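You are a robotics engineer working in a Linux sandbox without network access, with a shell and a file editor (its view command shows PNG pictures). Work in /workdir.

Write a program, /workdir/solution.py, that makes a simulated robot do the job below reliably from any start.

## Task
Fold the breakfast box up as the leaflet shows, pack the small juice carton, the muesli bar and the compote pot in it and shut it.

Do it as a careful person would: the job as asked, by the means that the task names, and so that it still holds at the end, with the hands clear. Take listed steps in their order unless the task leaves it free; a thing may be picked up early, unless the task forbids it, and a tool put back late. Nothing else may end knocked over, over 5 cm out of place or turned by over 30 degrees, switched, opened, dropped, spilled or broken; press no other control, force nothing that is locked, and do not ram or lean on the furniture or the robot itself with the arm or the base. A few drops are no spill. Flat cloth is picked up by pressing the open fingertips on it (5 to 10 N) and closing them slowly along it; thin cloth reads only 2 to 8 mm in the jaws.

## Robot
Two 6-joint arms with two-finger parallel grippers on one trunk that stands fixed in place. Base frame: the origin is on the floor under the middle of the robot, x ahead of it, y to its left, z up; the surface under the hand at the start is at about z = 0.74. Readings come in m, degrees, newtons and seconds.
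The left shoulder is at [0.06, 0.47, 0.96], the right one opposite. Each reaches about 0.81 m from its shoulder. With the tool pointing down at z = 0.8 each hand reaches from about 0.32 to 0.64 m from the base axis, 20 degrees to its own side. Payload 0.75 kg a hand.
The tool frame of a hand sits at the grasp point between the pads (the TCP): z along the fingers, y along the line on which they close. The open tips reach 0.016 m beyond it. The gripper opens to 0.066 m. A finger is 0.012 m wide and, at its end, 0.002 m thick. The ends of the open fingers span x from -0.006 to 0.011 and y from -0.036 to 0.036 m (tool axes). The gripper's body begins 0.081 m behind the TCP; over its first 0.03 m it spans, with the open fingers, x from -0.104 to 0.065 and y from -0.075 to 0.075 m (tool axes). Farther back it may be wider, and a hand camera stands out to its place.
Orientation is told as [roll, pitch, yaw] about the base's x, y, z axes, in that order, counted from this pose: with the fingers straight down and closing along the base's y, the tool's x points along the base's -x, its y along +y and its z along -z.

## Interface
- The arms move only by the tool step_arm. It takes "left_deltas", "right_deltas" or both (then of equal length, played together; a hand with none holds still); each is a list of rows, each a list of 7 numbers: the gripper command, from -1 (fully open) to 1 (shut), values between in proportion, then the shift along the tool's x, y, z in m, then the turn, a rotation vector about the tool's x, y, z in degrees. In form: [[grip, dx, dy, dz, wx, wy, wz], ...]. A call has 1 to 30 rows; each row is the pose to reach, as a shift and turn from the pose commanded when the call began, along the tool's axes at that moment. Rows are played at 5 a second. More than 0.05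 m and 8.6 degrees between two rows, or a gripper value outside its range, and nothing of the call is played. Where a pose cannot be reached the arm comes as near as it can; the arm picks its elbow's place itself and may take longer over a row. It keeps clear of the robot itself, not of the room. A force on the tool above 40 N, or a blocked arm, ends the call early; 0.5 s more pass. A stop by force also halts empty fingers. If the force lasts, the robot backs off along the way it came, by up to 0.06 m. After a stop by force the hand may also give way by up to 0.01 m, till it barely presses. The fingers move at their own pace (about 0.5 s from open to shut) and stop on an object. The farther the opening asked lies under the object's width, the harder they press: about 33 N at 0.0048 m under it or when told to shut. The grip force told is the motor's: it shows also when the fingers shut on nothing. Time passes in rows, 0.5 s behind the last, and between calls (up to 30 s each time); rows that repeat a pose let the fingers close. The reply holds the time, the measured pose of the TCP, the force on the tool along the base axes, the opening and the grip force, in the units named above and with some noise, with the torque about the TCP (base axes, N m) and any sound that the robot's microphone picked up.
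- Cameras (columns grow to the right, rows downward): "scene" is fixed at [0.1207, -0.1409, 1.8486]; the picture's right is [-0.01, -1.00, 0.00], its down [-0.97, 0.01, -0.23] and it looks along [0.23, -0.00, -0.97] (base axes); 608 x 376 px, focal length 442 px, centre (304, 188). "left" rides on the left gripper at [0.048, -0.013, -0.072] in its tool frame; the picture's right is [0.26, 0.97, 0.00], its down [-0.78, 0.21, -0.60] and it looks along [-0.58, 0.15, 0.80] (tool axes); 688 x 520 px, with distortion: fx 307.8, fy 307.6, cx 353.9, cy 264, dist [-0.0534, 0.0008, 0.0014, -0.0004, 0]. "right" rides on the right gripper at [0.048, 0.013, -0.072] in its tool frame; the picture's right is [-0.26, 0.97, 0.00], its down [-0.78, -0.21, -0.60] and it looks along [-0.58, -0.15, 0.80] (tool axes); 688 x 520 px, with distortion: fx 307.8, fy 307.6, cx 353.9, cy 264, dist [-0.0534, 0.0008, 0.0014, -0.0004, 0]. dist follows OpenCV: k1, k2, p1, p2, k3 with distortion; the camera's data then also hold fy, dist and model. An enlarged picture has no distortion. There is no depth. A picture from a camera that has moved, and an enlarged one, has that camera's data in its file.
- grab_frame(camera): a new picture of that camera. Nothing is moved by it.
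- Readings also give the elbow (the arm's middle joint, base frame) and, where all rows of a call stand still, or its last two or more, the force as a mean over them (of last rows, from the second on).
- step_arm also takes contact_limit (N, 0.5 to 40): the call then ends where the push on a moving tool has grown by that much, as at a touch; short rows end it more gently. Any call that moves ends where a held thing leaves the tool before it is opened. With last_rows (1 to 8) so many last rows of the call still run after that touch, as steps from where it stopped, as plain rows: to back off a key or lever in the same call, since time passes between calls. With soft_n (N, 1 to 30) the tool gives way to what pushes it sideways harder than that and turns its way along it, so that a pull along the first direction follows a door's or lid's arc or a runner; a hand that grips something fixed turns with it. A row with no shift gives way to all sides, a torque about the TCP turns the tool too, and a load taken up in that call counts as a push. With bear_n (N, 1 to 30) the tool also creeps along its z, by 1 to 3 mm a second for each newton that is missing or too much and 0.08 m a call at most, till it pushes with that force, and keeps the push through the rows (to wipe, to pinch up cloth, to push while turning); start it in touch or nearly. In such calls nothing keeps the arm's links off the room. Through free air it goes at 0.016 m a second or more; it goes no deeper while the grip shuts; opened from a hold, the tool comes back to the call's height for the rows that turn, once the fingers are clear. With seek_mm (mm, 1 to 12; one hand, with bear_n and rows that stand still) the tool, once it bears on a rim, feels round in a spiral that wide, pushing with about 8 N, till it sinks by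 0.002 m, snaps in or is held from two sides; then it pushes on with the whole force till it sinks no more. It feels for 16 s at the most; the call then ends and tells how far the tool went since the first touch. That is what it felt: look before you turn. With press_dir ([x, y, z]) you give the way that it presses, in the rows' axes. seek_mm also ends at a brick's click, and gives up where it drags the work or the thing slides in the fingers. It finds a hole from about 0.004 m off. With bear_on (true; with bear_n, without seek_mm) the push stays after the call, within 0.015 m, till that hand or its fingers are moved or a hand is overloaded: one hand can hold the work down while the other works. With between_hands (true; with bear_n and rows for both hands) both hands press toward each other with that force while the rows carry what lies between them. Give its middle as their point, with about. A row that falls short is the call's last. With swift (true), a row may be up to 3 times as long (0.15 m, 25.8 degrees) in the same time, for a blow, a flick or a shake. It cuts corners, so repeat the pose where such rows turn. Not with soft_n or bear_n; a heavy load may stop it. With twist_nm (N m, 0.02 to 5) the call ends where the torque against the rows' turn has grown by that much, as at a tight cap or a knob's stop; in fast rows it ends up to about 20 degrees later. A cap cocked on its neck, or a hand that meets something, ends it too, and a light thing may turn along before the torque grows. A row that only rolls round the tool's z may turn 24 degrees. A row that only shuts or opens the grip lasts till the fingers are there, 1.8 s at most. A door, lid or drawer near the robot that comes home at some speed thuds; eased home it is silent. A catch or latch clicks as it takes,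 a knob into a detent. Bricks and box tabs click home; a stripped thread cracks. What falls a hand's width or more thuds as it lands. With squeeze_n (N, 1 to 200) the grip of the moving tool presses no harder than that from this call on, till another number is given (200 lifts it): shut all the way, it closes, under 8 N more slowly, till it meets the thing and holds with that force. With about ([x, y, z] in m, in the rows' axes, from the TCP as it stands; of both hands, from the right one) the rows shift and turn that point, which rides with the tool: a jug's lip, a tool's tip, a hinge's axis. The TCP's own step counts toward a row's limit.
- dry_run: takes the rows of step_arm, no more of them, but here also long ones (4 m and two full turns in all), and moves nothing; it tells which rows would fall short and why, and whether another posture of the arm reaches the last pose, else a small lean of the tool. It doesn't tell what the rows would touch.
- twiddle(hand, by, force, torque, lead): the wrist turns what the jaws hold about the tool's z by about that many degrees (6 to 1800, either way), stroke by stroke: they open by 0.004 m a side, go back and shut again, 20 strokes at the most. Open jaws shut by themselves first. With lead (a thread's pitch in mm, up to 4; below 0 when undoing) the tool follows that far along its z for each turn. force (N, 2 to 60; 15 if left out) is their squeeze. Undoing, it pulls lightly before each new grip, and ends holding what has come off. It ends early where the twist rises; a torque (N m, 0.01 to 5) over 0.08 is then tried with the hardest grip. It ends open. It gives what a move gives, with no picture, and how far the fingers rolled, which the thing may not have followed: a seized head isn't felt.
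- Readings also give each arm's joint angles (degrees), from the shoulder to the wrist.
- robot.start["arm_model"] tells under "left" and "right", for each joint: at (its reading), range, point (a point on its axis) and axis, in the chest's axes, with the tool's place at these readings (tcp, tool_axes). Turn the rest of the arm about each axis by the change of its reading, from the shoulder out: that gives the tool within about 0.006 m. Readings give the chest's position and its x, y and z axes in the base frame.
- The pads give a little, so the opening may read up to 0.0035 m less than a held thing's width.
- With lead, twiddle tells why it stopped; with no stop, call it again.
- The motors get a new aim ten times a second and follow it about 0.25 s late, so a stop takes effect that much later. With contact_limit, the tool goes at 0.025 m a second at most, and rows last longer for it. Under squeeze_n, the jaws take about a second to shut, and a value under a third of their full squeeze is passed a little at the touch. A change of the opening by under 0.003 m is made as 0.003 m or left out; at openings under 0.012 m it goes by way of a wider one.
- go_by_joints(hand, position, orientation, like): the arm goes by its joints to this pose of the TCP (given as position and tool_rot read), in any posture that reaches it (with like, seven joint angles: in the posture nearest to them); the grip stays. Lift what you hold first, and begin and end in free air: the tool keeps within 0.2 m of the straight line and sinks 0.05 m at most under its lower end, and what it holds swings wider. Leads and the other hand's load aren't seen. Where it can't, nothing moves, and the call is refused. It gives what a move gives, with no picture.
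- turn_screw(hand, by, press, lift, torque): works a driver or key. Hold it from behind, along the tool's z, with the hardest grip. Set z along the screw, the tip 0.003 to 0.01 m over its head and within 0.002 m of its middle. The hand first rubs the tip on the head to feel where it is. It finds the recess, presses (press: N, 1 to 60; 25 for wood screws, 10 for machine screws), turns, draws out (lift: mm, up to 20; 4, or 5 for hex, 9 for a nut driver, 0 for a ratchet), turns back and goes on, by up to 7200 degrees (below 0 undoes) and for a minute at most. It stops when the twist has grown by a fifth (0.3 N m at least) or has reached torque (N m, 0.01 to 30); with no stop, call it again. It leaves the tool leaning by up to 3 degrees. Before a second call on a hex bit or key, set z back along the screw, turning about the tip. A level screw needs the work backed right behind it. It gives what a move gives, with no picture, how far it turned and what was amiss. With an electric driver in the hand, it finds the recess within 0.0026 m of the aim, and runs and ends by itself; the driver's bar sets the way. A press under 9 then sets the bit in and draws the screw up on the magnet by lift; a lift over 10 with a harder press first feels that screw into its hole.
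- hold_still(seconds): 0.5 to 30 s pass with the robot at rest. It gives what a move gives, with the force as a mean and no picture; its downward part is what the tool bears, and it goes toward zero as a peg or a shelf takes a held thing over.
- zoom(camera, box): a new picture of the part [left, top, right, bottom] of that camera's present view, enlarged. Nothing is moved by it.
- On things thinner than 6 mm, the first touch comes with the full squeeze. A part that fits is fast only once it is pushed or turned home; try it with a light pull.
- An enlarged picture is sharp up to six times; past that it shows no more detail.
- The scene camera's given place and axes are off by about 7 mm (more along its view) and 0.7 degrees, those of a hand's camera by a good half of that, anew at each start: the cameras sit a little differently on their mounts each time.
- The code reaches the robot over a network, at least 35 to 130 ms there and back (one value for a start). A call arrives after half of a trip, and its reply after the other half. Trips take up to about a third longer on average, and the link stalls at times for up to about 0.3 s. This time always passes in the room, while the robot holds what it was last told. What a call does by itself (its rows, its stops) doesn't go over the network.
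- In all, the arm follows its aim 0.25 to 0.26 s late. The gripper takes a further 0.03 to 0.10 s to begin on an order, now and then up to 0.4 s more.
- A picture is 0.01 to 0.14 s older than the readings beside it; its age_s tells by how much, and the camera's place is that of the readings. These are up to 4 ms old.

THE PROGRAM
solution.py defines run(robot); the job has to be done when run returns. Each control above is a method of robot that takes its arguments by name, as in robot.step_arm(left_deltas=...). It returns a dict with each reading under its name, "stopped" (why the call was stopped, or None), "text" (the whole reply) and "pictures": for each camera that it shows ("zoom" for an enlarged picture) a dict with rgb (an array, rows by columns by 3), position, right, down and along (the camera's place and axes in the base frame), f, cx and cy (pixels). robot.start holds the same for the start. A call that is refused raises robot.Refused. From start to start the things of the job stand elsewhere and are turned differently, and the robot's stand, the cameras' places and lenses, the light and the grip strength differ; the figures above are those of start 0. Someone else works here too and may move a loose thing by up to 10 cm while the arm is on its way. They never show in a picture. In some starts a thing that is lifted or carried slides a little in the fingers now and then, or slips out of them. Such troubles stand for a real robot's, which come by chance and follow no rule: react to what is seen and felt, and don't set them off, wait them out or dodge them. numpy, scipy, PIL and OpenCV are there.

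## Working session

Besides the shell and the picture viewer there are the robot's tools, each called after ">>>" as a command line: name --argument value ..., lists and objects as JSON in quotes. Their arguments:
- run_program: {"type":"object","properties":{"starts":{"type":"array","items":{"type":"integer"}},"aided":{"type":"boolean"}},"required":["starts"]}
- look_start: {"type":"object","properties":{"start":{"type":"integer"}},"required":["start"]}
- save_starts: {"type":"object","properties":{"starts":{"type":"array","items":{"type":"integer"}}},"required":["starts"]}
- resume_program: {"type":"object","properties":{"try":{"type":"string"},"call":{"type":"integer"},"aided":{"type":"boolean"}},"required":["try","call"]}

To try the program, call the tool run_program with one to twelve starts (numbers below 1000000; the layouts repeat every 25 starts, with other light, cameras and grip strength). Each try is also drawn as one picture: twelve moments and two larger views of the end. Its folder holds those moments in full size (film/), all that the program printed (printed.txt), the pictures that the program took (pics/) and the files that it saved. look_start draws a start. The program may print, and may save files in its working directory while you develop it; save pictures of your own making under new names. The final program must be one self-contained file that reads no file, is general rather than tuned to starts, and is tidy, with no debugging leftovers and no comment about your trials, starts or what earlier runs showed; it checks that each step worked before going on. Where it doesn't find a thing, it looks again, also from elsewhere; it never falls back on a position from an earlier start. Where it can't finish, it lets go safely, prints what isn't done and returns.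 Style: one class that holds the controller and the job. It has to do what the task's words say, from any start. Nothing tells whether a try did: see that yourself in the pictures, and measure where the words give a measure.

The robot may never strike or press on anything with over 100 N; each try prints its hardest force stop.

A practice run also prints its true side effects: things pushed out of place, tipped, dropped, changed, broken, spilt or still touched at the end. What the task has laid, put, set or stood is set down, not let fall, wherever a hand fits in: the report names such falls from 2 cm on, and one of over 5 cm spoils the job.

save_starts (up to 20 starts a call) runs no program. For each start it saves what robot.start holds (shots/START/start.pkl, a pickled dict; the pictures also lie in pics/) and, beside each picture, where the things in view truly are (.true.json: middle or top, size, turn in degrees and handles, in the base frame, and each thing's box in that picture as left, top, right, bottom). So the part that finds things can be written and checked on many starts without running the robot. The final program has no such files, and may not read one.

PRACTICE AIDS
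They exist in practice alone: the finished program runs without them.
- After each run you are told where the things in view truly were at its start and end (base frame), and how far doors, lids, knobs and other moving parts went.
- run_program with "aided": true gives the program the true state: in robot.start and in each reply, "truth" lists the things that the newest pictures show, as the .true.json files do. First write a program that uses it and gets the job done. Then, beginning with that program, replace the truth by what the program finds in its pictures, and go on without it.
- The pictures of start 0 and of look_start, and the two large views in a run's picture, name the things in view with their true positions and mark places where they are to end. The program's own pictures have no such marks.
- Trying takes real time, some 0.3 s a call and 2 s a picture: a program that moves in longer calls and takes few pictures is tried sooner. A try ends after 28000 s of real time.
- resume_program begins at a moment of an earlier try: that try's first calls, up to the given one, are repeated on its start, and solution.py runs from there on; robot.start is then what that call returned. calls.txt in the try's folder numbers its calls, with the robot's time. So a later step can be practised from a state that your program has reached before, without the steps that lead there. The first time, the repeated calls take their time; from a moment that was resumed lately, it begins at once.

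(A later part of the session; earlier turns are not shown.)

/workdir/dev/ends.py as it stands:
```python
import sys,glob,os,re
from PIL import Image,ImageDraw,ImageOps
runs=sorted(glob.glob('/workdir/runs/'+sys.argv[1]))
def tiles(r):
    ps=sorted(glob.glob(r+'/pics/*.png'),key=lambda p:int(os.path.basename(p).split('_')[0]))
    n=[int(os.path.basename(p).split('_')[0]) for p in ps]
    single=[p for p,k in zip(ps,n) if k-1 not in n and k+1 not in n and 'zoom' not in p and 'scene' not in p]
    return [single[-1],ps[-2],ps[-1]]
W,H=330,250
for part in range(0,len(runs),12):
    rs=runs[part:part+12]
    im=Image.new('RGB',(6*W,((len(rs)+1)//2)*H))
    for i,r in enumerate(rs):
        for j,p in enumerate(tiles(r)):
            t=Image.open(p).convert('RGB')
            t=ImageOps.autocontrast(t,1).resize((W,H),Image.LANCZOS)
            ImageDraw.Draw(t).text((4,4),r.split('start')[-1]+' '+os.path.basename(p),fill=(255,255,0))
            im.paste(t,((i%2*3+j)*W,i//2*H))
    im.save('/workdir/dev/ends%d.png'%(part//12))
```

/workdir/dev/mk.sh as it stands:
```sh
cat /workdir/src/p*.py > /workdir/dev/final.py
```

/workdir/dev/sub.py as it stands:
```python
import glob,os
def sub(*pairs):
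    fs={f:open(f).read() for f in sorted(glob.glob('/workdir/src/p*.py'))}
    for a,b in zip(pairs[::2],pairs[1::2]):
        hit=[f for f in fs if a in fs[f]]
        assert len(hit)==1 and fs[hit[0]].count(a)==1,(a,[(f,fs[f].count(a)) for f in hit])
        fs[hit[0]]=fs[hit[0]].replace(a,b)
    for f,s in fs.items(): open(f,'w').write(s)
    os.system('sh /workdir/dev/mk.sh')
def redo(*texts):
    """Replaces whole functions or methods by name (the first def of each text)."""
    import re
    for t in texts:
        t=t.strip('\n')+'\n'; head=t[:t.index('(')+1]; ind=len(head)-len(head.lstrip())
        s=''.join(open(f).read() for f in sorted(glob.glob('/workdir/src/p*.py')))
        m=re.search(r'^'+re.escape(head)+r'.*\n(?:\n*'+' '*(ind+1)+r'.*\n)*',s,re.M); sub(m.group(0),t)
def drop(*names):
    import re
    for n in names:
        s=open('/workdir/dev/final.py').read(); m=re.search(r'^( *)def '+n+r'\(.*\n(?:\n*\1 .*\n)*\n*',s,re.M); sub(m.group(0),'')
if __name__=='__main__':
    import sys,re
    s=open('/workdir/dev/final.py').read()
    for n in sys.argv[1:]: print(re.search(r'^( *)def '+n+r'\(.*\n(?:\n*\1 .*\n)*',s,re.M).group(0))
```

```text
Trouble: stopped in row 4 (right hand): the force on the tool passed its limit at 46 N (the readings are from after the stop); the commanded pose is now the measured one
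Not done: fold up the front wall, fold in the left back ear, fold in the left front ear, set the back wall upright, roll in and lock the left wall, fold in the right back ear, fold in the right front ear, set the back wall upright, roll in and lock the right wall, bend the lid's flaps, set the box straight, pack the bar, pack the juice, pack the pot, square the wings, shut the lid

start 411: the program ran to its end; ended at 900 s after 524 calls; force stops 0; side effects: none; picture: runs/086_start411/film.png
truly, at the start (base frame, m): breakfast box middle [0.369, 0.012, 0.741], turned -58.0 degrees; small juice carton middle [0.333, -0.324, 0.756], turned -178.0 degrees; breakfast box inside top [0.372, 0.014, 0.742], turned -58.0 degrees; muesli bar middle [0.46, 0.474, 0.749], turned -7.0 degrees; compote pot middle [0.57, -0.231, 0.757], turned -2.0 degrees; breakfast box right front ear middle [0.365, -0.143, 0.741], turned to -0.0 degrees (shut 90.0, open 0.0); breakfast box left wall top middle [0.28, 0.153, 0.741], turned to 0.0 degrees (shut 90.0, open 0.0); breakfast box front wall middle [0.295, -0.035, 0.741], turned to 0.0 degrees (shut 90.0, open 0.0); breakfast box left outer wall middle [0.297, 0.126, 0.741], turned to 0.0 degrees (shut 90.0, open 0.0); breakfast box left inner wall middle [0.264, 0.179, 0.741], turned to 0.0 degrees (shut 90.0, open 0.0); breakfast box left back ear middle [0.373, 0.167, 0.741], turned to 0.0 degrees (shut 90.0, open 0.0); breakfast box right outer wall middle [0.441, -0.103, 0.741], turned to 0.0 degrees (shut 90.0, open 0.0); breakfast box right wall top middle [0.457, -0.129, 0.741], turned to 0.0 degrees (shut 90.0, open 0.0); breakfast box right inner wall middle [0.474, -0.155, 0.741], turned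 to 0.0 degrees (shut 90.0, open 0.0); breakfast box left front ear middle [0.227, 0.075, 0.741], turned to -0.0 degrees (shut 90.0, open 0.0); breakfast box left lid wing middle [0.454, 0.206, 0.741], turned to 0.0 degrees (shut 90.0, open 0.0)
truly, at the end (base frame, m): breakfast box right wall top middle [0.355, -0.121, 0.799], turned to 92.4 degrees (shut 90.0, open 0.0); breakfast box right outer wall middle [0.355, -0.124, 0.77], turned to 89.6 degrees (shut 90.0, open 0.0); breakfast box right inner wall middle [0.355, -0.119, 0.77], turned to 87.8 degrees (shut 90.0, open 0.0); breakfast box right lid wing middle [0.354, -0.116, 0.775], turned to 88.0 degrees (shut 90.0, open 0.0); breakfast box left wall top middle [0.353, 0.086, 0.799], turned to 89.6 degrees (shut 90.0, open 0.0); breakfast box left outer wall middle [0.353, 0.088, 0.77], turned to 89.6 degrees (shut 90.0, open 0.0); breakfast box left inner wall middle [0.353, 0.083, 0.77], turned to 90.1 degrees (shut 90.0, open 0.0); breakfast box left lid wing middle [0.352, 0.079, 0.775], turned to 91.0 degrees (shut 90.0, open 0.0)
truly, parts that move: breakfast box right front ear turns from 90 (shut) to 0 (open) degrees: -0 at the start, -30.9 to 165.1 on the way, 89.5 at the end; breakfast box left wall top turns from 90 (shut) to 0 (open) degrees: 0 at the start, 0 to 103.4 on the way, 89.6 at the end; breakfast box front wall turns from 90 (shut) to 0 (open) degrees: 0 at the start, 0 to 148.5 on the way, 89.1 at the end; breakfast box left outer wall turns from 90 (shut) to 0 (open) degrees: 0 at the start, 0 to 90.8 on the way, 89.6 at the end; breakfast box left inner wall turns from 90 (shut) to 0 (open) degrees: 0 at the start, 0 to 108.4 on the way, 90.1 at the end; breakfast box left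 back ear turns from 90 (shut) to 0 (open) degrees: 0 at the start, -19.1 to 161.9 on the way, 89.5 at the end; breakfast box right outer wall turns from 90 (shut) to 0 (open) degrees: 0 at the start, 0 to 90.6 on the way, 89.6 at the end; breakfast box right wall top turns from 90 (shut) to 0 (open) degrees: 0 at the start, 0 to 102.8 on the way, 92.4 at the end
The box is folded, packed and shut.

start 415: the program ran to its end; ended at 1024 s after 593 calls; force stops 0; side effects: none; picture: runs/086_start415/film.png
truly, at the start (base frame, m): breakfast box middle [0.339, -0.068, 0.741], turned -60.0 degrees; small juice carton middle [0.495, -0.282, 0.758], turned 179.0 degrees; breakfast box inside top [0.342, -0.066, 0.742], turned -60.0 degrees; muesli bar middle [0.54, 0.161, 0.751], turned 47.0 degrees; compote pot middle [0.528, -0.396, 0.757], turned -110.0 degrees; breakfast box right front ear middle [0.329, -0.223, 0.741], turned to -0.0 degrees (shut 90.0, open 0.0); breakfast box right inner wall middle [0.437, -0.239, 0.741], turned to -0.0 degrees (shut 90.0, open 0.0); breakfast box right wall top middle [0.422, -0.212, 0.741], turned to -0.0 degrees (shut 90.0, open 0.0); breakfast box right outer wall middle [0.406, -0.185, 0.741], turned to -0.0 degrees (shut 90.0, open 0.0); breakfast box left outer wall middle [0.271, 0.049, 0.741], turned to 0.0 degrees (shut 90.0, open 0.0); breakfast box left wall top middle [0.255, 0.076, 0.741], turned to -0.0 degrees (shut 90.0, open 0.0); breakfast box left inner wall middle [0.24, 0.102, 0.741], turned to -0.0 degrees (shut 90.0, open 0.0); breakfast box left back ear middle [0.348, 0.087, 0.741], turned to 0.0 degrees (shut 90.0, open 0.0); breakfast box left front ear middle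 [0.2, 0.001, 0.741], turned to 0.0 degrees (shut 90.0, open 0.0); breakfast box back wall middle [0.415, -0.024, 0.741], turned to -0.0 degrees (shut 90.0, open 0.0); breakfast box front wall middle [0.263, -0.112, 0.741], turned to -0.0 degrees (shut 90.0, open 0.0)
truly, at the end (base frame, m): breakfast box right wall top middle [0.352, -0.117, 0.799], turned to 92.4 degrees (shut 90.0, open 0.0); breakfast box right outer wall middle [0.352, -0.119, 0.77], turned to 89.6 degrees (shut 90.0, open 0.0); breakfast box right inner wall middle [0.353, -0.115, 0.77], turned to 87.8 degrees (shut 90.0, open 0.0); breakfast box right lid wing middle [0.351, -0.111, 0.775], turned to 88.8 degrees (shut 90.0, open 0.0); breakfast box left wall top middle [0.355, 0.09, 0.799], turned to 88.1 degrees (shut 90.0, open 0.0); breakfast box left outer wall middle [0.355, 0.093, 0.77], turned to 89.6 degrees (shut 90.0, open 0.0)
truly, parts that move: breakfast box right front ear turns from 90 (shut) to 0 (open) degrees: -0 at the start, -31.9 to 166.1 on the way, 89.5 at the end; breakfast box right inner wall turns from 90 (shut) to 0 (open) degrees: -0 at the start, -0 to 104 on the way, 87.8 at the end; breakfast box right wall top turns from 90 (shut) to 0 (open) degrees: -0 at the start, -0 to 103.6 on the way, 92.4 at the end; breakfast box right outer wall turns from 90 (shut) to 0 (open) degrees: -0 at the start, -0 to 90.5 on the way, 89.6 at the end; breakfast box left outer wall turns from 90 (shut) to 0 (open) degrees: 0 at the start, 0 to 90.9 on the way, 89.6 at the end; breakfast box left wall top turns from 90 (shut) to 0 (open) degrees: -0 at the start, -0 to 103.2 on the way, 88.1 at the end; breakfast box left inner wall turns from 90 (shut) to 0 (open) degrees: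 -0 at the start, -0 to 106.5 on the way, 91.6 at the end; breakfast box left back ear turns from 90 (shut) to 0 (open) degrees: 0 at the start, -17.9 to 161.4 on the way, 89.5 at the end
The box is folded, packed and shut.

start 416: the program ran to its end; ended at 950 s after 583 calls; force stops 0; side effects: none; picture: runs/086_start416/film.png
truly, at the start (base frame, m): breakfast box middle [0.296, -0.071, 0.741], turned -130.0 degrees; small juice carton middle [0.354, -0.313, 0.758], turned 31.0 degrees; breakfast box inside top [0.299, -0.074, 0.742], turned -130.0 degrees; muesli bar middle [0.56, 0.36, 0.749], turned 50.0 degrees; compote pot middle [0.48, -0.376, 0.757], turned -147.0 degrees; breakfast box right lid wing middle [0.354, -0.276, 0.741], turned to -0.0 degrees (shut 90.0, open 0.0); breakfast box tuck flap middle [0.493, -0.236, 0.741], turned to 0.0 degrees (shut 90.0, open 0.0); breakfast box lid middle [0.429, -0.183, 0.741], turned to -0.0 degrees (shut 90.0, open 0.0); breakfast box left front ear middle [0.313, 0.083, 0.741], turned to -0.0 degrees (shut 90.0, open 0.0); breakfast box front wall middle [0.229, -0.015, 0.741], turned to 0.0 degrees (shut 90.0, open 0.0); breakfast box right back ear middle [0.279, -0.226, 0.741], turned to 0.0 degrees (shut 90.0, open 0.0); breakfast box left outer wall middle [0.382, 0.032, 0.741], turned to -0.0 degrees (shut 90.0, open 0.0); breakfast box left wall top middle [0.402, 0.056, 0.741], turned to -0.0 degrees (shut 90.0, open 0.0); breakfast box left inner wall middle [0.422, 0.08, 0.741], turned to -0.0 degrees (shut 90.0, open 0.0); breakfast box back wall middle [0.363, -0.128, 0.741], turned to 0.0 degrees (shut 90.0, open 0.0); breakfast box left back ear middle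 [0.444, -0.027, 0.741], turned to -0.0 degrees (shut 90.0, open 0.0)
truly, at the end (base frame, m): breakfast box right wall top middle [0.344, -0.124, 0.799], turned to 92.8 degrees (shut 90.0, open 0.0); breakfast box right outer wall middle [0.343, -0.127, 0.77], turned to 89.6 degrees (shut 90.0, open 0.0); breakfast box right inner wall middle [0.344, -0.122, 0.77], turned to 87.5 degrees (shut 90.0, open 0.0); breakfast box left wall top middle [0.354, 0.083, 0.799], turned to 88.0 degrees (shut 90.0, open 0.0); breakfast box left outer wall middle [0.354, 0.085, 0.77], turned to 89.6 degrees (shut 90.0, open 0.0)
truly, parts that move: breakfast box right lid wing turns from 90 (shut) to 0 (open) degrees: -0 at the start, -0 to 172 on the way, 91.2 at the end; breakfast box tuck flap turns from 90 (shut) to 0 (open) degrees: 0 at the start, 0 to 125.4 on the way, 88.8 at the end; breakfast box lid turns from 90 (shut) to 0 (open) degrees: -0 at the start, -64.4 to 90.8 on the way, 90.8 at the end; breakfast box left front ear turns from 90 (shut) to 0 (open) degrees: -0 at the start, -17.2 to 162.2 on the way, 89.5 at the end; breakfast box front wall turns from 90 (shut) to 0 (open) degrees: 0 at the start, 0 to 148.6 on the way, 89.1 at the end; breakfast box right back ear turns from 90 (shut) to 0 (open) degrees: 0 at the start, -30.4 to 165.8 on the way, 89.5 at the end; breakfast box left outer wall turns from 90 (shut) to 0 (open) degrees: -0 at the start, -0 to 90.9 on the way, 89.6 at the end; breakfast box left wall top turns from 90 (shut) to 0 (open) degrees: -0 at the start, -0 to 103.3 on the way, 88 at the end
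The box is folded, packed and shut.

start 419: the program ran to its end; ended at 888 s after 536 calls; force stops 0; side effects: none; picture: runs/086_start419/film.png
truly, at the start (base frame, m): breakfast box middle [0.299, 0.045, 0.741], turned -53.0 degrees; small juice carton middle [0.403, -0.259, 0.756], turned 134.0 degrees; breakfast box inside top [0.302, 0.047, 0.742], turned -53.0 degrees; muesli bar middle [0.454, 0.517, 0.749], turned 108.0 degrees; compote pot middle [0.549, -0.133, 0.757], turned -51.0 degrees; breakfast box left back ear middle [0.289, 0.2, 0.741], turned to 0.0 degrees (shut 90.0, open 0.0); breakfast box back wall middle [0.369, 0.098, 0.741], turned to -0.0 degrees (shut 90.0, open 0.0); breakfast box right front ear middle [0.309, -0.11, 0.741], turned to -0.0 degrees (shut 90.0, open 0.0); breakfast box left lid wing middle [0.366, 0.246, 0.741], turned to 0.0 degrees (shut 90.0, open 0.0); breakfast box left outer wall middle [0.217, 0.152, 0.741], turned to 0.0 degrees (shut 90.0, open 0.0); breakfast box lid middle [0.437, 0.15, 0.741], turned to -0.0 degrees (shut 90.0, open 0.0); breakfast box left wall top middle [0.198, 0.177, 0.741], turned to -0.0 degrees (shut 90.0, open 0.0); breakfast box front wall middle [0.23, -0.008, 0.741], turned to 0.0 degrees (shut 90.0, open 0.0); breakfast box left inner wall middle [0.179, 0.201, 0.741], turned to 0.0 degrees (shut 90.0, open 0.0); breakfast box right outer wall middle [0.381, -0.063, 0.741], turned to 0.0 degrees (shut 90.0, open 0.0); breakfast box right wall top middle [0.4, -0.088, 0.741], turned to 0.0 degrees (shut 90.0, open 0.0)
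truly, at the end (base frame, m): breakfast box right wall top middle [0.351, -0.117, 0.799], turned to 91.9 degrees (shut 90.0, open 0.0); breakfast box right inner wall middle [0.351, -0.114, 0.77], turned to 88.4 degrees (shut 90.0, open 0.0); breakfast box left wall top middle [0.353, 0.091, 0.799], turned to 89.5 degrees (shut 90.0, open 0.0); breakfast box left outer wall middle [0.353, 0.093, 0.77], turned to 89.6 degrees (shut 90.0, open 0.0); breakfast box left lid wing middle [0.352, 0.085, 0.775], turned to 89.4 degrees (shut 90.0, open 0.0)
truly, parts that move: breakfast box left back ear turns from 90 (shut) to 0 (open) degrees: 0 at the start, -19.4 to 163.3 on the way, 89.5 at the end; breakfast box back wall turns from 90 (shut) to 0 (open) degrees: -0 at the start, -0 to 149.1 on the way, 91.2 at the end; breakfast box right front ear turns from 90 (shut) to 0 (open) degrees: -0 at the start, -30.7 to 163 on the way, 89.5 at the end; breakfast box left lid wing turns from 90 (shut) to 0 (open) degrees: 0 at the start, 0 to 172 on the way, 89.4 at the end; breakfast box left outer wall turns from 90 (shut) to 0 (open) degrees: 0 at the start, 0 to 90.8 on the way, 89.6 at the end; breakfast box lid turns from 90 (shut) to 0 (open) degrees: -0 at the start, -63.9 to 90.9 on the way, 90.9 at the end; breakfast box left wall top turns from 90 (shut) to 0 (open) degrees: -0 at the start, -0 to 103.3 on the way, 89.5 at the end; breakfast box front wall turns from 90 (shut) to 0 (open) degrees: 0 at the start, 0 to 148.7 on the way, 89.2 at the end
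The box is folded, packed and shut.

start 420: the program ran to its end; ended at 916 s after 562 calls; force stops 0; side effects: none; picture: runs/086_start420/film.png
truly, at the start (base frame, m): breakfast box middle [0.35, -0.121, 0.741], turned -57.0 degrees; small juice carton middle [0.498, -0.349, 0.758], turned 98.0 degrees; breakfast box inside top [0.353, -0.119, 0.742], turned -57.0 degrees; muesli bar middle [0.542, 0.348, 0.749], turned -70.0 degrees; compote pot middle [0.601, -0.342, 0.757], turned -93.0 degrees; breakfast box left back ear middle [0.35, 0.034, 0.741], turned to 0.0 degrees (shut 90.0, open 0.0); breakfast box left lid wing middle [0.431, 0.075, 0.741], turned to 0.0 degrees (shut 90.0, open 0.0); breakfast box left wall top middle [0.258, 0.018, 0.741], turned to 0.0 degrees (shut 90.0, open 0.0); breakfast box left outer wall middle [0.275, -0.009, 0.741], turned to -0.0 degrees (shut 90.0, open 0.0); breakfast box left inner wall middle [0.241, 0.043, 0.741], turned to 0.0 degrees (shut 90.0, open 0.0); breakfast box back wall middle [0.423, -0.073, 0.741], turned to -0.0 degrees (shut 90.0, open 0.0); breakfast box lid middle [0.495, -0.026, 0.741], turned to -0.0 degrees (shut 90.0, open 0.0); breakfast box right front ear middle [0.349, -0.277, 0.741], turned to -0.0 degrees (shut 90.0, open 0.0); breakfast box left front ear middle [0.207, -0.061, 0.741], turned to -0.0 degrees (shut 90.0, open 0.0); breakfast box right outer wall middle [0.424, -0.234, 0.741], turned to -0.0 degrees (shut 90.0, open 0.0); breakfast box front wall middle [0.277, -0.169, 0.741], turned to 0.0 degrees (shut 90.0, open 0.0)
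truly, at the end (base frame, m): breakfast box right wall top middle [0.351, -0.123, 0.799], turned to 95.6 degrees (shut 90.0, open 0.0); breakfast box right outer wall middle [0.351, -0.125, 0.77], turned to 89.6 degrees (shut 90.0, open 0.0); breakfast box right inner wall middle [0.351, -0.12, 0.77], turned to 83.7 degrees (shut 90.0, open 0.0); breakfast box right lid wing middle [0.35, -0.116, 0.775], turned to 92.0 degrees (shut 90.0, open 0.0); breakfast box left wall top middle [0.354, 0.085, 0.799], turned to 89.3 degrees (shut 90.0, open 0.0); breakfast box left outer wall middle [0.354, 0.087, 0.77], turned to 89.6 degrees (shut 90.0, open 0.0)
truly, parts that move: breakfast box left back ear turns from 90 (shut) to 0 (open) degrees: 0 at the start, -16.4 to 160.1 on the way, 89.5 at the end; breakfast box left lid wing turns from 90 (shut) to 0 (open) degrees: 0 at the start, 0 to 172 on the way, 93 at the end; breakfast box left wall top turns from 90 (shut) to 0 (open) degrees: 0 at the start, 0 to 102.8 on the way, 89.3 at the end; breakfast box left outer wall turns from 90 (shut) to 0 (open) degrees: -0 at the start, -0 to 90.7 on the way, 89.6 at the end; breakfast box left inner wall turns from 90 (shut) to 0 (open) degrees: 0 at the start, 0 to 104 on the way, 90.4 at the end; breakfast box back wall turns from 90 (shut) to 0 (open) degrees: -0 at the start, -0 to 147.7 on the way, 91 at the end; breakfast box lid turns from 90 (shut) to 0 (open) degrees: -0 at the start, -64 to 91.2 on the way, 91.1 at the end; breakfast box right front ear turns from 90 (shut) to 0 (open) degrees: -0 at the start, -30.3 to 155.6 on the way, 89.5 at the end
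Trouble: the bar is not where it was seen
The box is folded, packed and shut.

start 421: the program ran to its end; ended at 891 s after 546 calls; force stops 0; side effects: none; picture: runs/086_start421/film.png
truly, at the start (base frame, m): breakfast box middle [0.32, -0.174, 0.741], turned -100.0 degrees; small juice carton middle [0.42, -0.413, 0.756], turned 152.0 degrees; breakfast box inside top [0.324, -0.175, 0.742], turned -100.0 degrees; muesli bar middle [0.582, 0.266, 0.749], turned 102.0 degrees; compote pot middle [0.477, -0.289, 0.759], turned 70.0 degrees; breakfast box left wall top middle [0.35, -0.011, 0.741], turned to -0.0 degrees (shut 90.0, open 0.0); breakfast box left inner wall middle [0.356, 0.02, 0.741], turned to -0.0 degrees (shut 90.0, open 0.0); breakfast box left outer wall middle [0.345, -0.041, 0.741], turned to -0.0 degrees (shut 90.0, open 0.0); breakfast box left front ear middle [0.259, -0.032, 0.741], turned to -0.0 degrees (shut 90.0, open 0.0); breakfast box left back ear middle [0.428, -0.063, 0.741], turned to 0.0 degrees (shut 90.0, open 0.0); breakfast box left lid wing middle [0.515, -0.089, 0.741], turned to 0.0 degrees (shut 90.0, open 0.0); breakfast box right outer wall middle [0.296, -0.307, 0.741], turned to 0.0 degrees (shut 90.0, open 0.0); breakfast box right wall top middle [0.29, -0.338, 0.741], turned to -0.0 degrees (shut 90.0, open 0.0); breakfast box right back ear middle [0.381, -0.317, 0.741], turned to 0.0 degrees (shut 90.0, open 0.0); breakfast box front wall middle [0.234, -0.158, 0.741], turned to -0.0 degrees (shut 90.0, open 0.0); breakfast box back wall middle [0.406, -0.19, 0.741], turned to -0.0 degrees (shut 90.0, open 0.0)
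truly, at the end (base frame, m): breakfast box right wall top middle [0.344, -0.126, 0.799], turned to 89.7 degrees (shut 90.0, open 0.0); breakfast box right outer wall middle [0.344, -0.129, 0.77], turned to 89.6 degrees (shut 90.0, open 0.0); breakfast box right inner wall middle [0.344, -0.124, 0.77], turned to 90.2 degrees (shut 90.0, open 0.0); breakfast box left wall top middle [0.346, 0.081, 0.799], turned to 89.1 degrees (shut 90.0, open 0.0)
truly, parts that move: breakfast box left wall top turns from 90 (shut) to 0 (open) degrees: -0 at the start, -0 to 102.5 on the way, 89.1 at the end; breakfast box left inner wall turns from 90 (shut) to 0 (open) degrees: -0 at the start, -0 to 104 on the way, 90.6 at the end; breakfast box left outer wall turns from 90 (shut) to 0 (open) degrees: -0 at the start, -0 to 90.9 on the way, 89.6 at the end; breakfast box left front ear turns from 90 (shut) to 0 (open) degrees: -0 at the start, -17.1 to 162.9 on the way, 89.5 at the end; breakfast box left back ear turns from 90 (shut) to 0 (open) degrees: 0 at the start, -18.5 to 160.6 on the way, 89.5 at the end; breakfast box left lid wing turns from 90 (shut) to 0 (open) degrees: 0 at the start, 0 to 172 on the way, 92.7 at the end; breakfast box right outer wall turns from 90 (shut) to 0 (open) degrees: 0 at the start, 0 to 90.7 on the way, 89.6 at the end; breakfast box right wall top turns from 90 (shut) to 0 (open) degrees: -0 at the start, -0 to 103.3 on the way, 89.7 at the end
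The box is folded, packed and shut.

start 422: the program ran to its end; ended at 911 s after 569 calls; force stops 0; side effects: none; picture: runs/086_start422/film.png
truly, at the start (base frame, m): breakfast box middle [0.32, 0.07, 0.741], turned -69.0 degrees; small juice carton middle [0.461, -0.308, 0.756], turned 28.0 degrees; breakfast box inside top [0.324, 0.072, 0.742], turned -69.0 degrees; muesli bar middle [0.457, 0.353, 0.749], turned -63.0 degrees; compote pot middle [0.523, -0.175, 0.757], turned 175.0 degrees; breakfast box left back ear middle [0.355, 0.222, 0.741], turned to 0.0 degrees (shut 90.0, open 0.0); breakfast box left lid wing middle [0.442, 0.244, 0.741], turned to 0.0 degrees (shut 90.0, open 0.0); breakfast box left outer wall middle [0.272, 0.197, 0.741], turned to 0.0 degrees (shut 90.0, open 0.0); breakfast box back wall middle [0.402, 0.101, 0.741], turned to -0.0 degrees (shut 90.0, open 0.0); breakfast box left wall top middle [0.261, 0.226, 0.741], turned to 0.0 degrees (shut 90.0, open 0.0); breakfast box left inner wall middle [0.25, 0.255, 0.741], turned to 0.0 degrees (shut 90.0, open 0.0); breakfast box lid middle [0.483, 0.132, 0.741], turned to -0.0 degrees (shut 90.0, open 0.0); breakfast box right inner wall middle [0.39, -0.114, 0.741], turned to 0.0 degrees (shut 90.0, open 0.0); breakfast box right front ear middle [0.285, -0.081, 0.741], turned to -0.0 degrees (shut 90.0, open 0.0); breakfast box right wall top middle [0.379, -0.085, 0.741], turned to 0.0 degrees (shut 90.0, open 0.0); breakfast box left front ear middle [0.194, 0.161, 0.741], turned to -0.0 degrees (shut 90.0, open 0.0)
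truly, at the end (base frame, m): breakfast box right wall top middle [0.353, -0.12, 0.799], turned to 92.6 degrees (shut 90.0, open 0.0); breakfast box right front ear middle [0.32, -0.118, 0.769], turned to 89.5 degrees (shut 90.0, open 0.0); breakfast box right outer wall middle [0.353, -0.122, 0.77], turned to 89.6 degrees (shut 90.0, open 0.0); breakfast box right inner wall middle [0.353, -0.117, 0.77], turned to 87.7 degrees (shut 90.0, open 0.0); breakfast box right lid wing middle [0.352, -0.113, 0.775], turned to 90.3 degrees (shut 90.0, open 0.0); breakfast box left wall top middle [0.362, 0.088, 0.799], turned to 90.3 degrees (shut 90.0, open 0.0); breakfast box left outer wall middle [0.362, 0.09, 0.77], turned to 89.6 degrees (shut 90.0, open 0.0)
truly, parts that move: breakfast box left back ear turns from 90 (shut) to 0 (open) degrees: 0 at the start, -16.9 to 161.9 on the way, 89.5 at the end; breakfast box left lid wing turns from 90 (shut) to 0 (open) degrees: 0 at the start, 0 to 172 on the way, 92.2 at the end; breakfast box left outer wall turns from 90 (shut) to 0 (open) degrees: 0 at the start, 0 to 91 on the way, 89.6 at the end; breakfast box back wall turns from 90 (shut) to 0 (open) degrees: -0 at the start, -0 to 148.4 on the way, 91.3 at the end; breakfast box left wall top turns from 90 (shut) to 0 (open) degrees: 0 at the start, 0 to 103.3 on the way, 90.3 at the end; breakfast box left inner wall turns from 90 (shut) to 0 (open) degrees: 0 at the start, 0 to 104.5 on the way, 89.4 at the end; breakfast box lid turns from 90 (shut) to 0 (open) degrees: -0 at the start, -64.1 to 90.8 on the way, 90.8 at the end; breakfast box right inner wall turns from 90 (shut) to 0 (open) degrees: 0 at the start, 0 to 106.9 on the way, 87.7 at the end
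The box is folded, packed and shut.

start 423: the program ran to its end; ended at 893 s after 541 calls; force stops 0; side effects: none; picture: runs/086_start423/film.png
truly, at the start (base frame, m): breakfast box middle [0.289, -0.022, 0.741], turned -90.0 degrees; small juice carton middle [0.425, -0.41, 0.756], turned -33.0 degrees; breakfast box inside top [0.293, -0.022, 0.742], turned -90.0 degrees; muesli bar middle [0.421, 0.18, 0.749], turned 179.0 degrees; compote pot middle [0.422, -0.3, 0.757], turned 109.0 degrees; breakfast box right inner wall middle [0.287, -0.219, 0.741], turned to 0.0 degrees (shut 90.0, open 0.0); breakfast box right back ear middle [0.374, -0.152, 0.741], turned to 0.0 degrees (shut 90.0, open 0.0); breakfast box right wall top middle [0.287, -0.188, 0.741], turned to 0.0 degrees (shut 90.0, open 0.0); breakfast box right lid wing middle [0.464, -0.142, 0.741], turned to 0.0 degrees (shut 90.0, open 0.0); breakfast box right outer wall middle [0.288, -0.157, 0.741], turned to 0.0 degrees (shut 90.0, open 0.0); breakfast box left outer wall middle [0.289, 0.113, 0.741], turned to 0.0 degrees (shut 90.0, open 0.0); breakfast box left wall top middle [0.29, 0.145, 0.741], turned to 0.0 degrees (shut 90.0, open 0.0); breakfast box left front ear middle [0.203, 0.108, 0.741], turned to -0.0 degrees (shut 90.0, open 0.0); breakfast box left back ear middle [0.375, 0.107, 0.741], turned to 0.0 degrees (shut 90.0, open 0.0); breakfast box left inner wall middle [0.29, 0.175, 0.741], turned to 0.0 degrees (shut 90.0, open 0.0); breakfast box front wall middle [0.201, -0.021, 0.741], turned to 0.0 degrees (shut 90.0, open 0.0)
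truly, at the end (base frame, m): breakfast box right wall top middle [0.353, -0.121, 0.799], turned to 94.4 degrees (shut 90.0, open 0.0); breakfast box right outer wall middle [0.353, -0.123, 0.77], turned to 89.6 degrees (shut 90.0, open 0.0); breakfast box right inner wall middle [0.353, -0.119, 0.77], turned to 85.5 degrees (shut 90.0, open 0.0); breakfast box left wall top middle [0.354, 0.086, 0.799], turned to 88.5 degrees (shut 90.0, open 0.0); breakfast box left outer wall middle [0.354, 0.089, 0.77], turned to 89.6 degrees (shut 90.0, open 0.0)
truly, parts that move: breakfast box right inner wall turns from 90 (shut) to 0 (open) degrees: 0 at the start, 0 to 106.6 on the way, 85.5 at the end; breakfast box right back ear turns from 90 (shut) to 0 (open) degrees: 0 at the start, -28.3 to 165.1 on the way, 89.5 at the end; breakfast box right wall top turns from 90 (shut) to 0 (open) degrees: 0 at the start, 0 to 102.6 on the way, 94.4 at the end; breakfast box right lid wing turns from 90 (shut) to 0 (open) degrees: 0 at the start, 0 to 172 on the way, 90.2 at the end; breakfast box right outer wall turns from 90 (shut) to 0 (open) degrees: 0 at the start, 0 to 90.6 on the way, 89.6 at the end; breakfast box left outer wall turns from 90 (shut) to 0 (open) degrees: 0 at the start, 0 to 91 on the way, 89.6 at the end; breakfast box left wall top turns from 90 (shut) to 0 (open) degrees: 0 at the start, 0 to 102.9 on the way, 88.5 at the end; breakfast box left front ear turns from 90 (shut) to 0 (open) degrees: -0 at the start, -17.5 to 163.7 on the way, 89.5 at the end
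The box is folded, packed and shut.

start 424: the program ran to its end; ended at 929 s after 572 calls; force stops 0; side effects: none; picture: runs/086_start424/film.png
truly, at the start (base frame, m): breakfast box middle [0.285, 0.024, 0.741], turned -125.0 degrees; small juice carton middle [0.486, -0.401, 0.756], turned 34.0 degrees; breakfast box inside top [0.289, 0.022, 0.742], turned -125.0 degrees; muesli bar middle [0.385, 0.25, 0.75], turned -44.0 degrees; compote pot middle [0.589, -0.289, 0.757], turned 12.0 degrees; breakfast box right lid wing middle [0.361, -0.175, 0.741], turned to 0.0 degrees (shut 90.0, open 0.0); breakfast box front wall middle [0.214, 0.074, 0.741], turned to 0.0 degrees (shut 90.0, open 0.0); breakfast box left front ear middle [0.289, 0.179, 0.741], turned to -0.0 degrees (shut 90.0, open 0.0); breakfast box left outer wall middle [0.363, 0.135, 0.741], turned to -0.0 degrees (shut 90.0, open 0.0); breakfast box right back ear middle [0.282, -0.131, 0.741], turned to 0.0 degrees (shut 90.0, open 0.0); breakfast box left wall top middle [0.381, 0.16, 0.741], turned to -0.0 degrees (shut 90.0, open 0.0); breakfast box tuck flap middle [0.496, -0.124, 0.741], turned to -0.0 degrees (shut 90.0, open 0.0); breakfast box back wall middle [0.357, -0.026, 0.741], turned to -0.0 degrees (shut 90.0, open 0.0); breakfast box left back ear middle [0.43, 0.081, 0.741], turned to 0.0 degrees (shut 90.0, open 0.0); breakfast box lid middle [0.428, -0.076, 0.741], turned to -0.0 degrees (shut 90.0, open 0.0); breakfast box left inner wall middle [0.399, 0.185, 0.741], turned to -0.0 degrees (shut 90.0, open 0.0)
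truly, at the end (base frame, m): breakfast box right wall top middle [0.351, -0.124, 0.799], turned to 95.4 degrees (shut 90.0, open 0.0); breakfast box right outer wall middle [0.351, -0.126, 0.77], turned to 89.6 degrees (shut 90.0, open 0.0); breakfast box right inner wall middle [0.351, -0.121, 0.77], turned to 84.3 degrees (shut 90.0, open 0.0); breakfast box left wall top middle [0.354, 0.084, 0.799], turned to 89.8 degrees (shut 90.0, open 0.0); breakfast box left outer wall middle [0.354, 0.086, 0.77], turned to 89.6 degrees (shut 90.0, open 0.0)
truly, parts that move: breakfast box right lid wing turns from 90 (shut) to 0 (open) degrees: 0 at the start, 0 to 172 on the way, 90.4 at the end; breakfast box front wall turns from 90 (shut) to 0 (open) degrees: 0 at the start, 0 to 148.1 on the way, 89.2 at the end; breakfast box left front ear turns from 90 (shut) to 0 (open) degrees: -0 at the start, -18.3 to 155.3 on the way, 89.5 at the end; breakfast box left outer wall turns from 90 (shut) to 0 (open) degrees: -0 at the start, -0 to 90.6 on the way, 89.6 at the end; breakfast box right back ear turns from 90 (shut) to 0 (open) degrees: 0 at the start, -30 to 164.1 on the way, 89.5 at the end; breakfast box left wall top turns from 90 (shut) to 0 (open) degrees: -0 at the start, -0 to 103.4 on the way, 89.8 at the end; breakfast box tuck flap turns from 90 (shut) to 0 (open) degrees: -0 at the start, -0 to 128.1 on the way, 88.7 at the end; breakfast box back wall turns from 90 (shut) to 0 (open) degrees: -0 at the start, -0 to 148.8 on the way, 91.2 at the end
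The box is folded, packed and shut.
```

```bash
cd /workdir; python dev/ends.py '086*'; ls runs/086_start409/pics | grep png | sed 's/.png//; s/_left/L/; s/_right/R/; s/_zoom/z/; s/_scene/S/' | tr '\n' ' '; python dev/sub.py fold_wall work_place pry pin | head -150
```

```text
000L 000R 000S 006S 008z 012L 016L 019L 023L 026L 030L 033L 038R 042R 046R 049R 053R 057R 060R 063z 065L 066R 068L 069R 071S 073S 075z 076L 077R 081R 084R 104R 107R 127L 130L 146z 147L 148R 165z 166L 167R 168z 169L 170R 183z 184L 185R 198z 199L 200R 202z 203L 204R 205z 206L 207R 219z 220L 221R 238z 239L 240R 254z 255L 256R 267z 268L 269R 291z 292L 293R 316z 317L 318R 341z 342L 343R 364z 365L 366R 388z 389L 390R     def fold_wall(self, wall):
        """Folds a long wall by its ear far past upright, so that it springs back to upright."""
        end, ear = END[wall], f"right {wall} ear"
        self.stand_by(*HANDS)
        if self.tries:
            self.observe({wall: (0, 110), ear: (-30, 60)})
            if self.angle("back") < 12:
                self.align_blank()
        if self.angle(wall) < 12 and self.angle(ear) < 9:
            self.pry_ear(end)
            self.observe({ear: (-2, 40)})
            if self.angle(ear) < 9:
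                return False
        self.take_ear(wall)
        self.move("right", *[self.by_ear(wall, a) for a in (15, 30, 45, 60) if a > self.angle(wall)],
                  self.by_ear(wall, 80), step=10)
        self.grip("right", 0)
        self.check_pinch("right")
        if self.holds["left"]:
            self.shift("left", 10 * UP)
            self.move("left", self.at("left", 40, -5, 70), self.at("left", 120, -15, 95))
            self.holds["left"] = None
        self.box[:3], self.box[STATE.index(wall)] = self.work_place(), 80
        self.move("right", self.by_ear(wall, 80), step=15)
        self.stand_by("left")
        self.move("right", *[self.by_ear(wall, a) for a in (95, 110, 125, 138, 148)], step=10)
        folded, pressed = self.by_ear(wall, 148), self.by_ear(wall, 156)
        way_back = [self.by_ear(wall, *stage)
                    for stage in ((135, -17, 93), (120, -12, 91), (105, -10, 89), (91, -10, 87))]
        self.check_pinch("right")
        self.box[[STATE.index(ear), STATE.index(f"left {wall} ear")]] = -24, -6
        self.observe({wall: (130, 156)}, shift=30)
        axes = self.tool("left", -25 * end, 55 if wall == "back" else 68)

        def on_wall(angle, away):
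            point, panel = self.on_panel("left", wall, (angle,), 80, end * 101, -away)
            return point - panel[:, 2] * (np.abs(panel[:, 2] @ axes[:, :2]) @ [0.0057, 0.002]), axes, 0

        self.travel("left", on_wall(145, 20)[0] + self.vector("left", 0.06, 0, 0.02), axes, 0)
        self.move("left", on_wall(145, 20))
        self.move("left", on_wall(145, 1), step=10)
        self.play({"left": self.route("left", *[on_wall(154, 1)] * 7, step=4),
                   "right": self.route("right", pressed, step=10)}, {"left": -17 * UP}, pressing=True)
        self.play({"left": self.route("left", on_wall(146, 1), on_wall(146, 20), step=10),
                   "right": self.route("right", folded, step=10)})
        self.move("left", self.at("left", 200, -10, 70))
        self.move("right", *way_back, step=10)
        self.let_go("right", 24)
        self.box[STATE.index(wall)] = 90
        self.stand_by(*HANDS)
        self.observe({wall: (40, 120), ear: (-35, 45)}, shift=20)
        return self.angle(wall) > 76

    def work_place(self):
        """Where the box is folded; once its walls stand, nearer, so that the lid can lean back."""
        if self.angle("right outer") > 80:
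            return np.array([np.clip(self.depth() - 215, 325, 358), -20, -90])
        return np.array([np.clip(self.depth() - 190, 368, 390), 0, -90])
Traceback (most recent call last):
  File "/workdir/dev/sub.py", line 24, in <module>
    for n in sys.argv[1:]: print(re.search(r'^( *)def '+n+r'\(.*\n(?:\n*\1 .*\n)*',s,re.M).group(0))
                                 ^^^^^^^^^^^^^^^^^^^^^^^^^^^^^^^^^^^^^^^^^^^^^^^^^^^^^^^^^^^^^^^
AttributeError: 'NoneType' object has no attribute 'group'
```

View /workdir/dev/ends0.png

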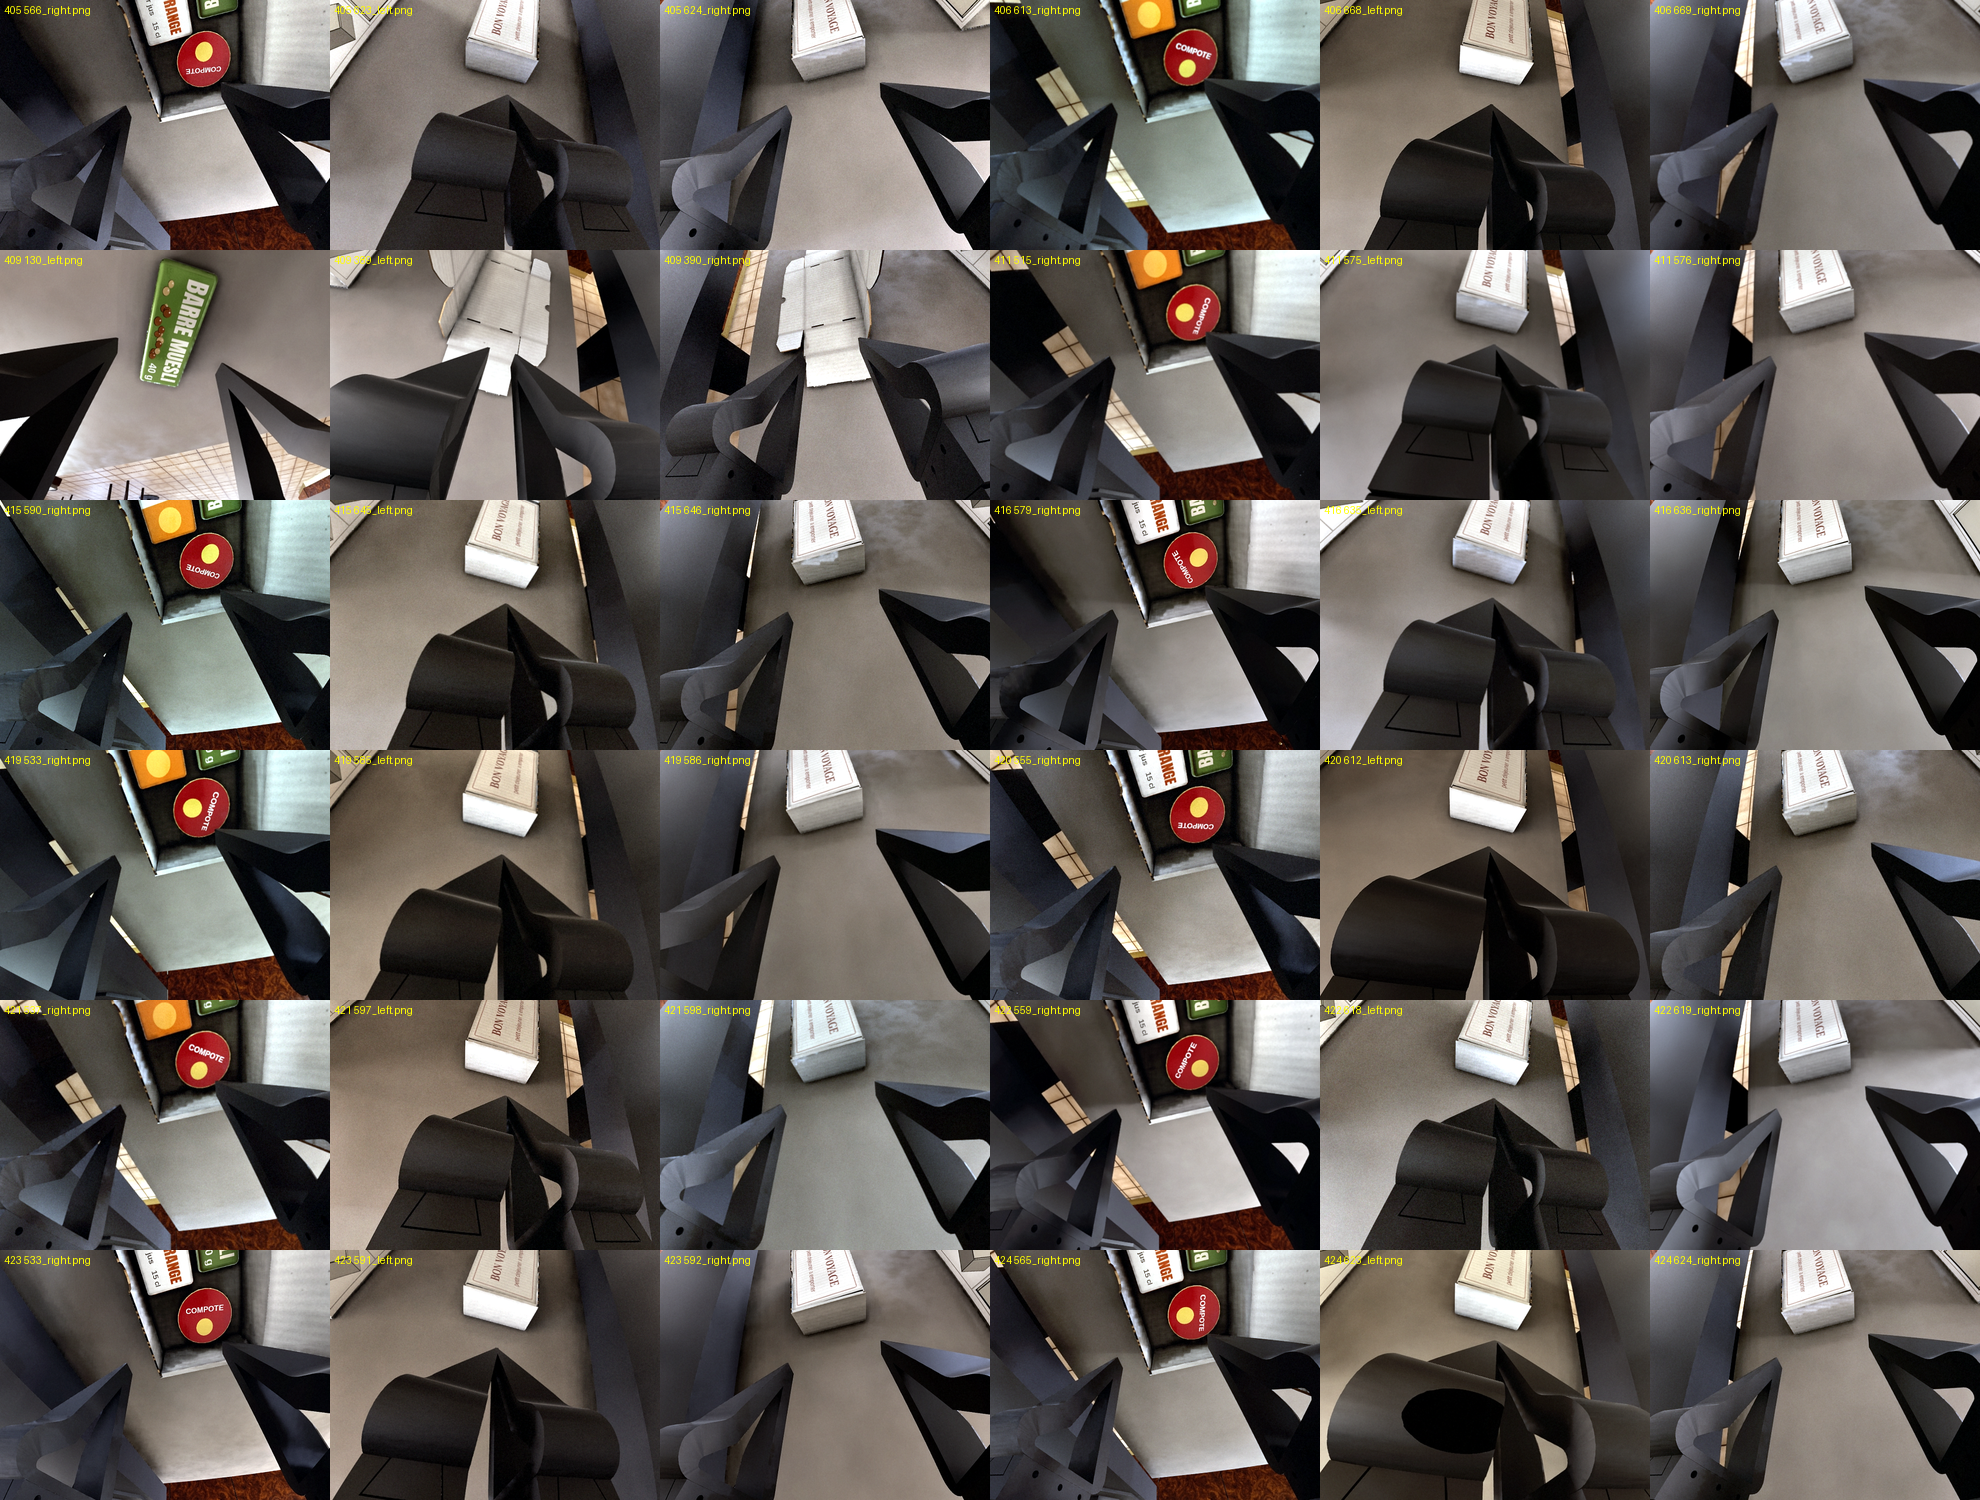

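```bash
cd /workdir && python dev/sub.py take_ear by_ear pry_ear pin press; printf 'import sys; sys.path.insert(0,"/workdir/dev")\nimport wrap\nrun = wrap.runner(until=7,max_tries=2)\n' > solution.py; sed -n 245,275p runs/086_start409/calls.txt | tr '\n' ';'
```

```text
    def take_ear(self, wall):
        """The left hand holds the floor down, the right one pinches the wall's ear."""
        end, angle = END[wall], self.angle(wall)
        if angle < 12:
            tip, axes, _ = self.by_ear(wall, 0)
            way = np.array([*(self.spot("right", x, end * 90, 5) for x in (168, 148)), tip - 0.014 * axes[:, 2], tip])
            way += self.vector("right", -0.008, 0, 0.009)
        else:
            tip, axes, _ = self.by_ear(wall, angle, self.angle(f"right {wall} ear"))
            way = [tip - 0.045 * axes[:, 2], tip]
        self.travel("right", way[0] + 0.025 * UP, axes, 24)
        self.move("right", (way[0], None, None), step=12)
        self.settle("right")
        if angle < 70:
            upright = self.tool("left", 0, 60) if wall == "back" else self.tool("left", 10, 62, 90)
            self.pin("left", self.spot("left", 0, 5 * end, 2.5 + np.abs(upright[2, :2]) @ [5.7, 2]), upright, 12)
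        self.move("right", *[(point, None, None) for point in way[1:]], step=10)
        self.grip("right", 0, squeeze=10)
        self.holds["right"] = "ear"

    def by_ear(self, wall, angle, ear=None, height=93):
        """The right hand's waypoint when it pinches this wall's ear and the wall is at this angle."""
        end, name = END[wall], f"right {wall} ear"
        bend, slant = (np.interp(angle, WALL_STROKE[:, 0], WALL_STROKE[:, k]) for k in (1, 2))
        fingers, across = -np.array([cos(slant), end * sin(slant), 0]), np.array([-sin(slant), end * cos(slant), 0])
        panel = self.on_panel("right", name, (angle, bend), 0, 0)[1]
        tip = self.on_panel("right", name, (angle, bend if ear is None else ear), 132, end * height)[0]
        return tip, panel @ np.c_[across, np.cross(fingers, across), fingers], None

    def pry_ear(self, end):
        """Bends a flat ear up: one finger stands on its crease, the other closes against its edge, the hand tilts."""
        hand, outward = "right", self.vector("right", 1, 0, 0)
        hinge, middle = np.cross(outward, UP), self.spot(hand, 129.3, end * 82, 2.5)
        axes = turn(-(2, 1.3, 2.7)[self.tries % 3] * hinge) @ self.tool(hand, 0, 90, -90)
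        self.travel(hand, middle + 0.03 * UP, axes, OPEN)
        self.move(hand, (middle + 0.005 * UP, None, None), step=12)
        self.settle(hand)
        self.press(hand, middle, 11)
        self.grip(hand, 50)
        tip, tool = self.pose(hand)
        pivot = tip - tool[:, 1] * np.sign(tool[:, 1] @ outward) * (self.width(hand) / 2 + 1) / 1000
        rows = [(pivot + turn(tilt * hinge) @ (tip - pivot), turn(tilt * hinge) @ axes, 50) for tilt in range(4, 41, 4)]
        self.play({hand: rows[:1] + [row for row in rows[1:] if self.reaches(hand, row)]}, {hand: -11 * UP})
        self.move(hand, (None, None, OPEN), (None, None, None))
        self.shift(hand, 4 * outward + 35 * UP)
        self.stand_by(hand)

    def pin(self, hand, tip, axes, force):
        """Holds the box down under the closed fingertips."""
        self.travel(hand, tip + 0.04 * UP, axes, 0)
        self.move(hand, (tip + 0.006 * UP, None, None), step=15)
        self.settle(hand)
        self.press(hand, tip, force)
        self.holds[hand] = "box"

    def press(self, hand, tip, force, step=3, **options):
        rows = self.route(hand, (tip, None, None), step=step)
        self.play({hand: rows + rows[-1:] * (3 - len(rows))}, {hand: -force * UP}, pressing=True, **options)

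245 390.5 s step_arm;246 391.9 s step_arm;247 393.1 s step_arm;248 394.2 s step_arm;249 395.0 s go_by_joints;250 401.9 s step_arm;251 406.8 s step_arm;252 406.9 s zoom;253 407.1 s grab_frame;254 407.2 s grab_frame;255 413.9 s step_arm;256 415.1 s step_arm;257 422.2 s step_arm;258 427.9 s step_arm;259 429.1 s step_arm;260 429.9 s step_arm;261 431.2 s step_arm;262 432.5 s step_arm;263 433.5 s step_arm;264 434.9 s step_arm;265 436.1 s step_arm;266 437.1 s step_arm;267 438.0 s go_by_joints;268 438.9 s step_arm;269 440.3 s step_arm;270 441.6 s step_arm;271 442.6 s step_arm;272 443.5 s go_by_joints;273 450.3 s step_arm;274 455.2 s step_arm;275 455.3 s zoom;
```

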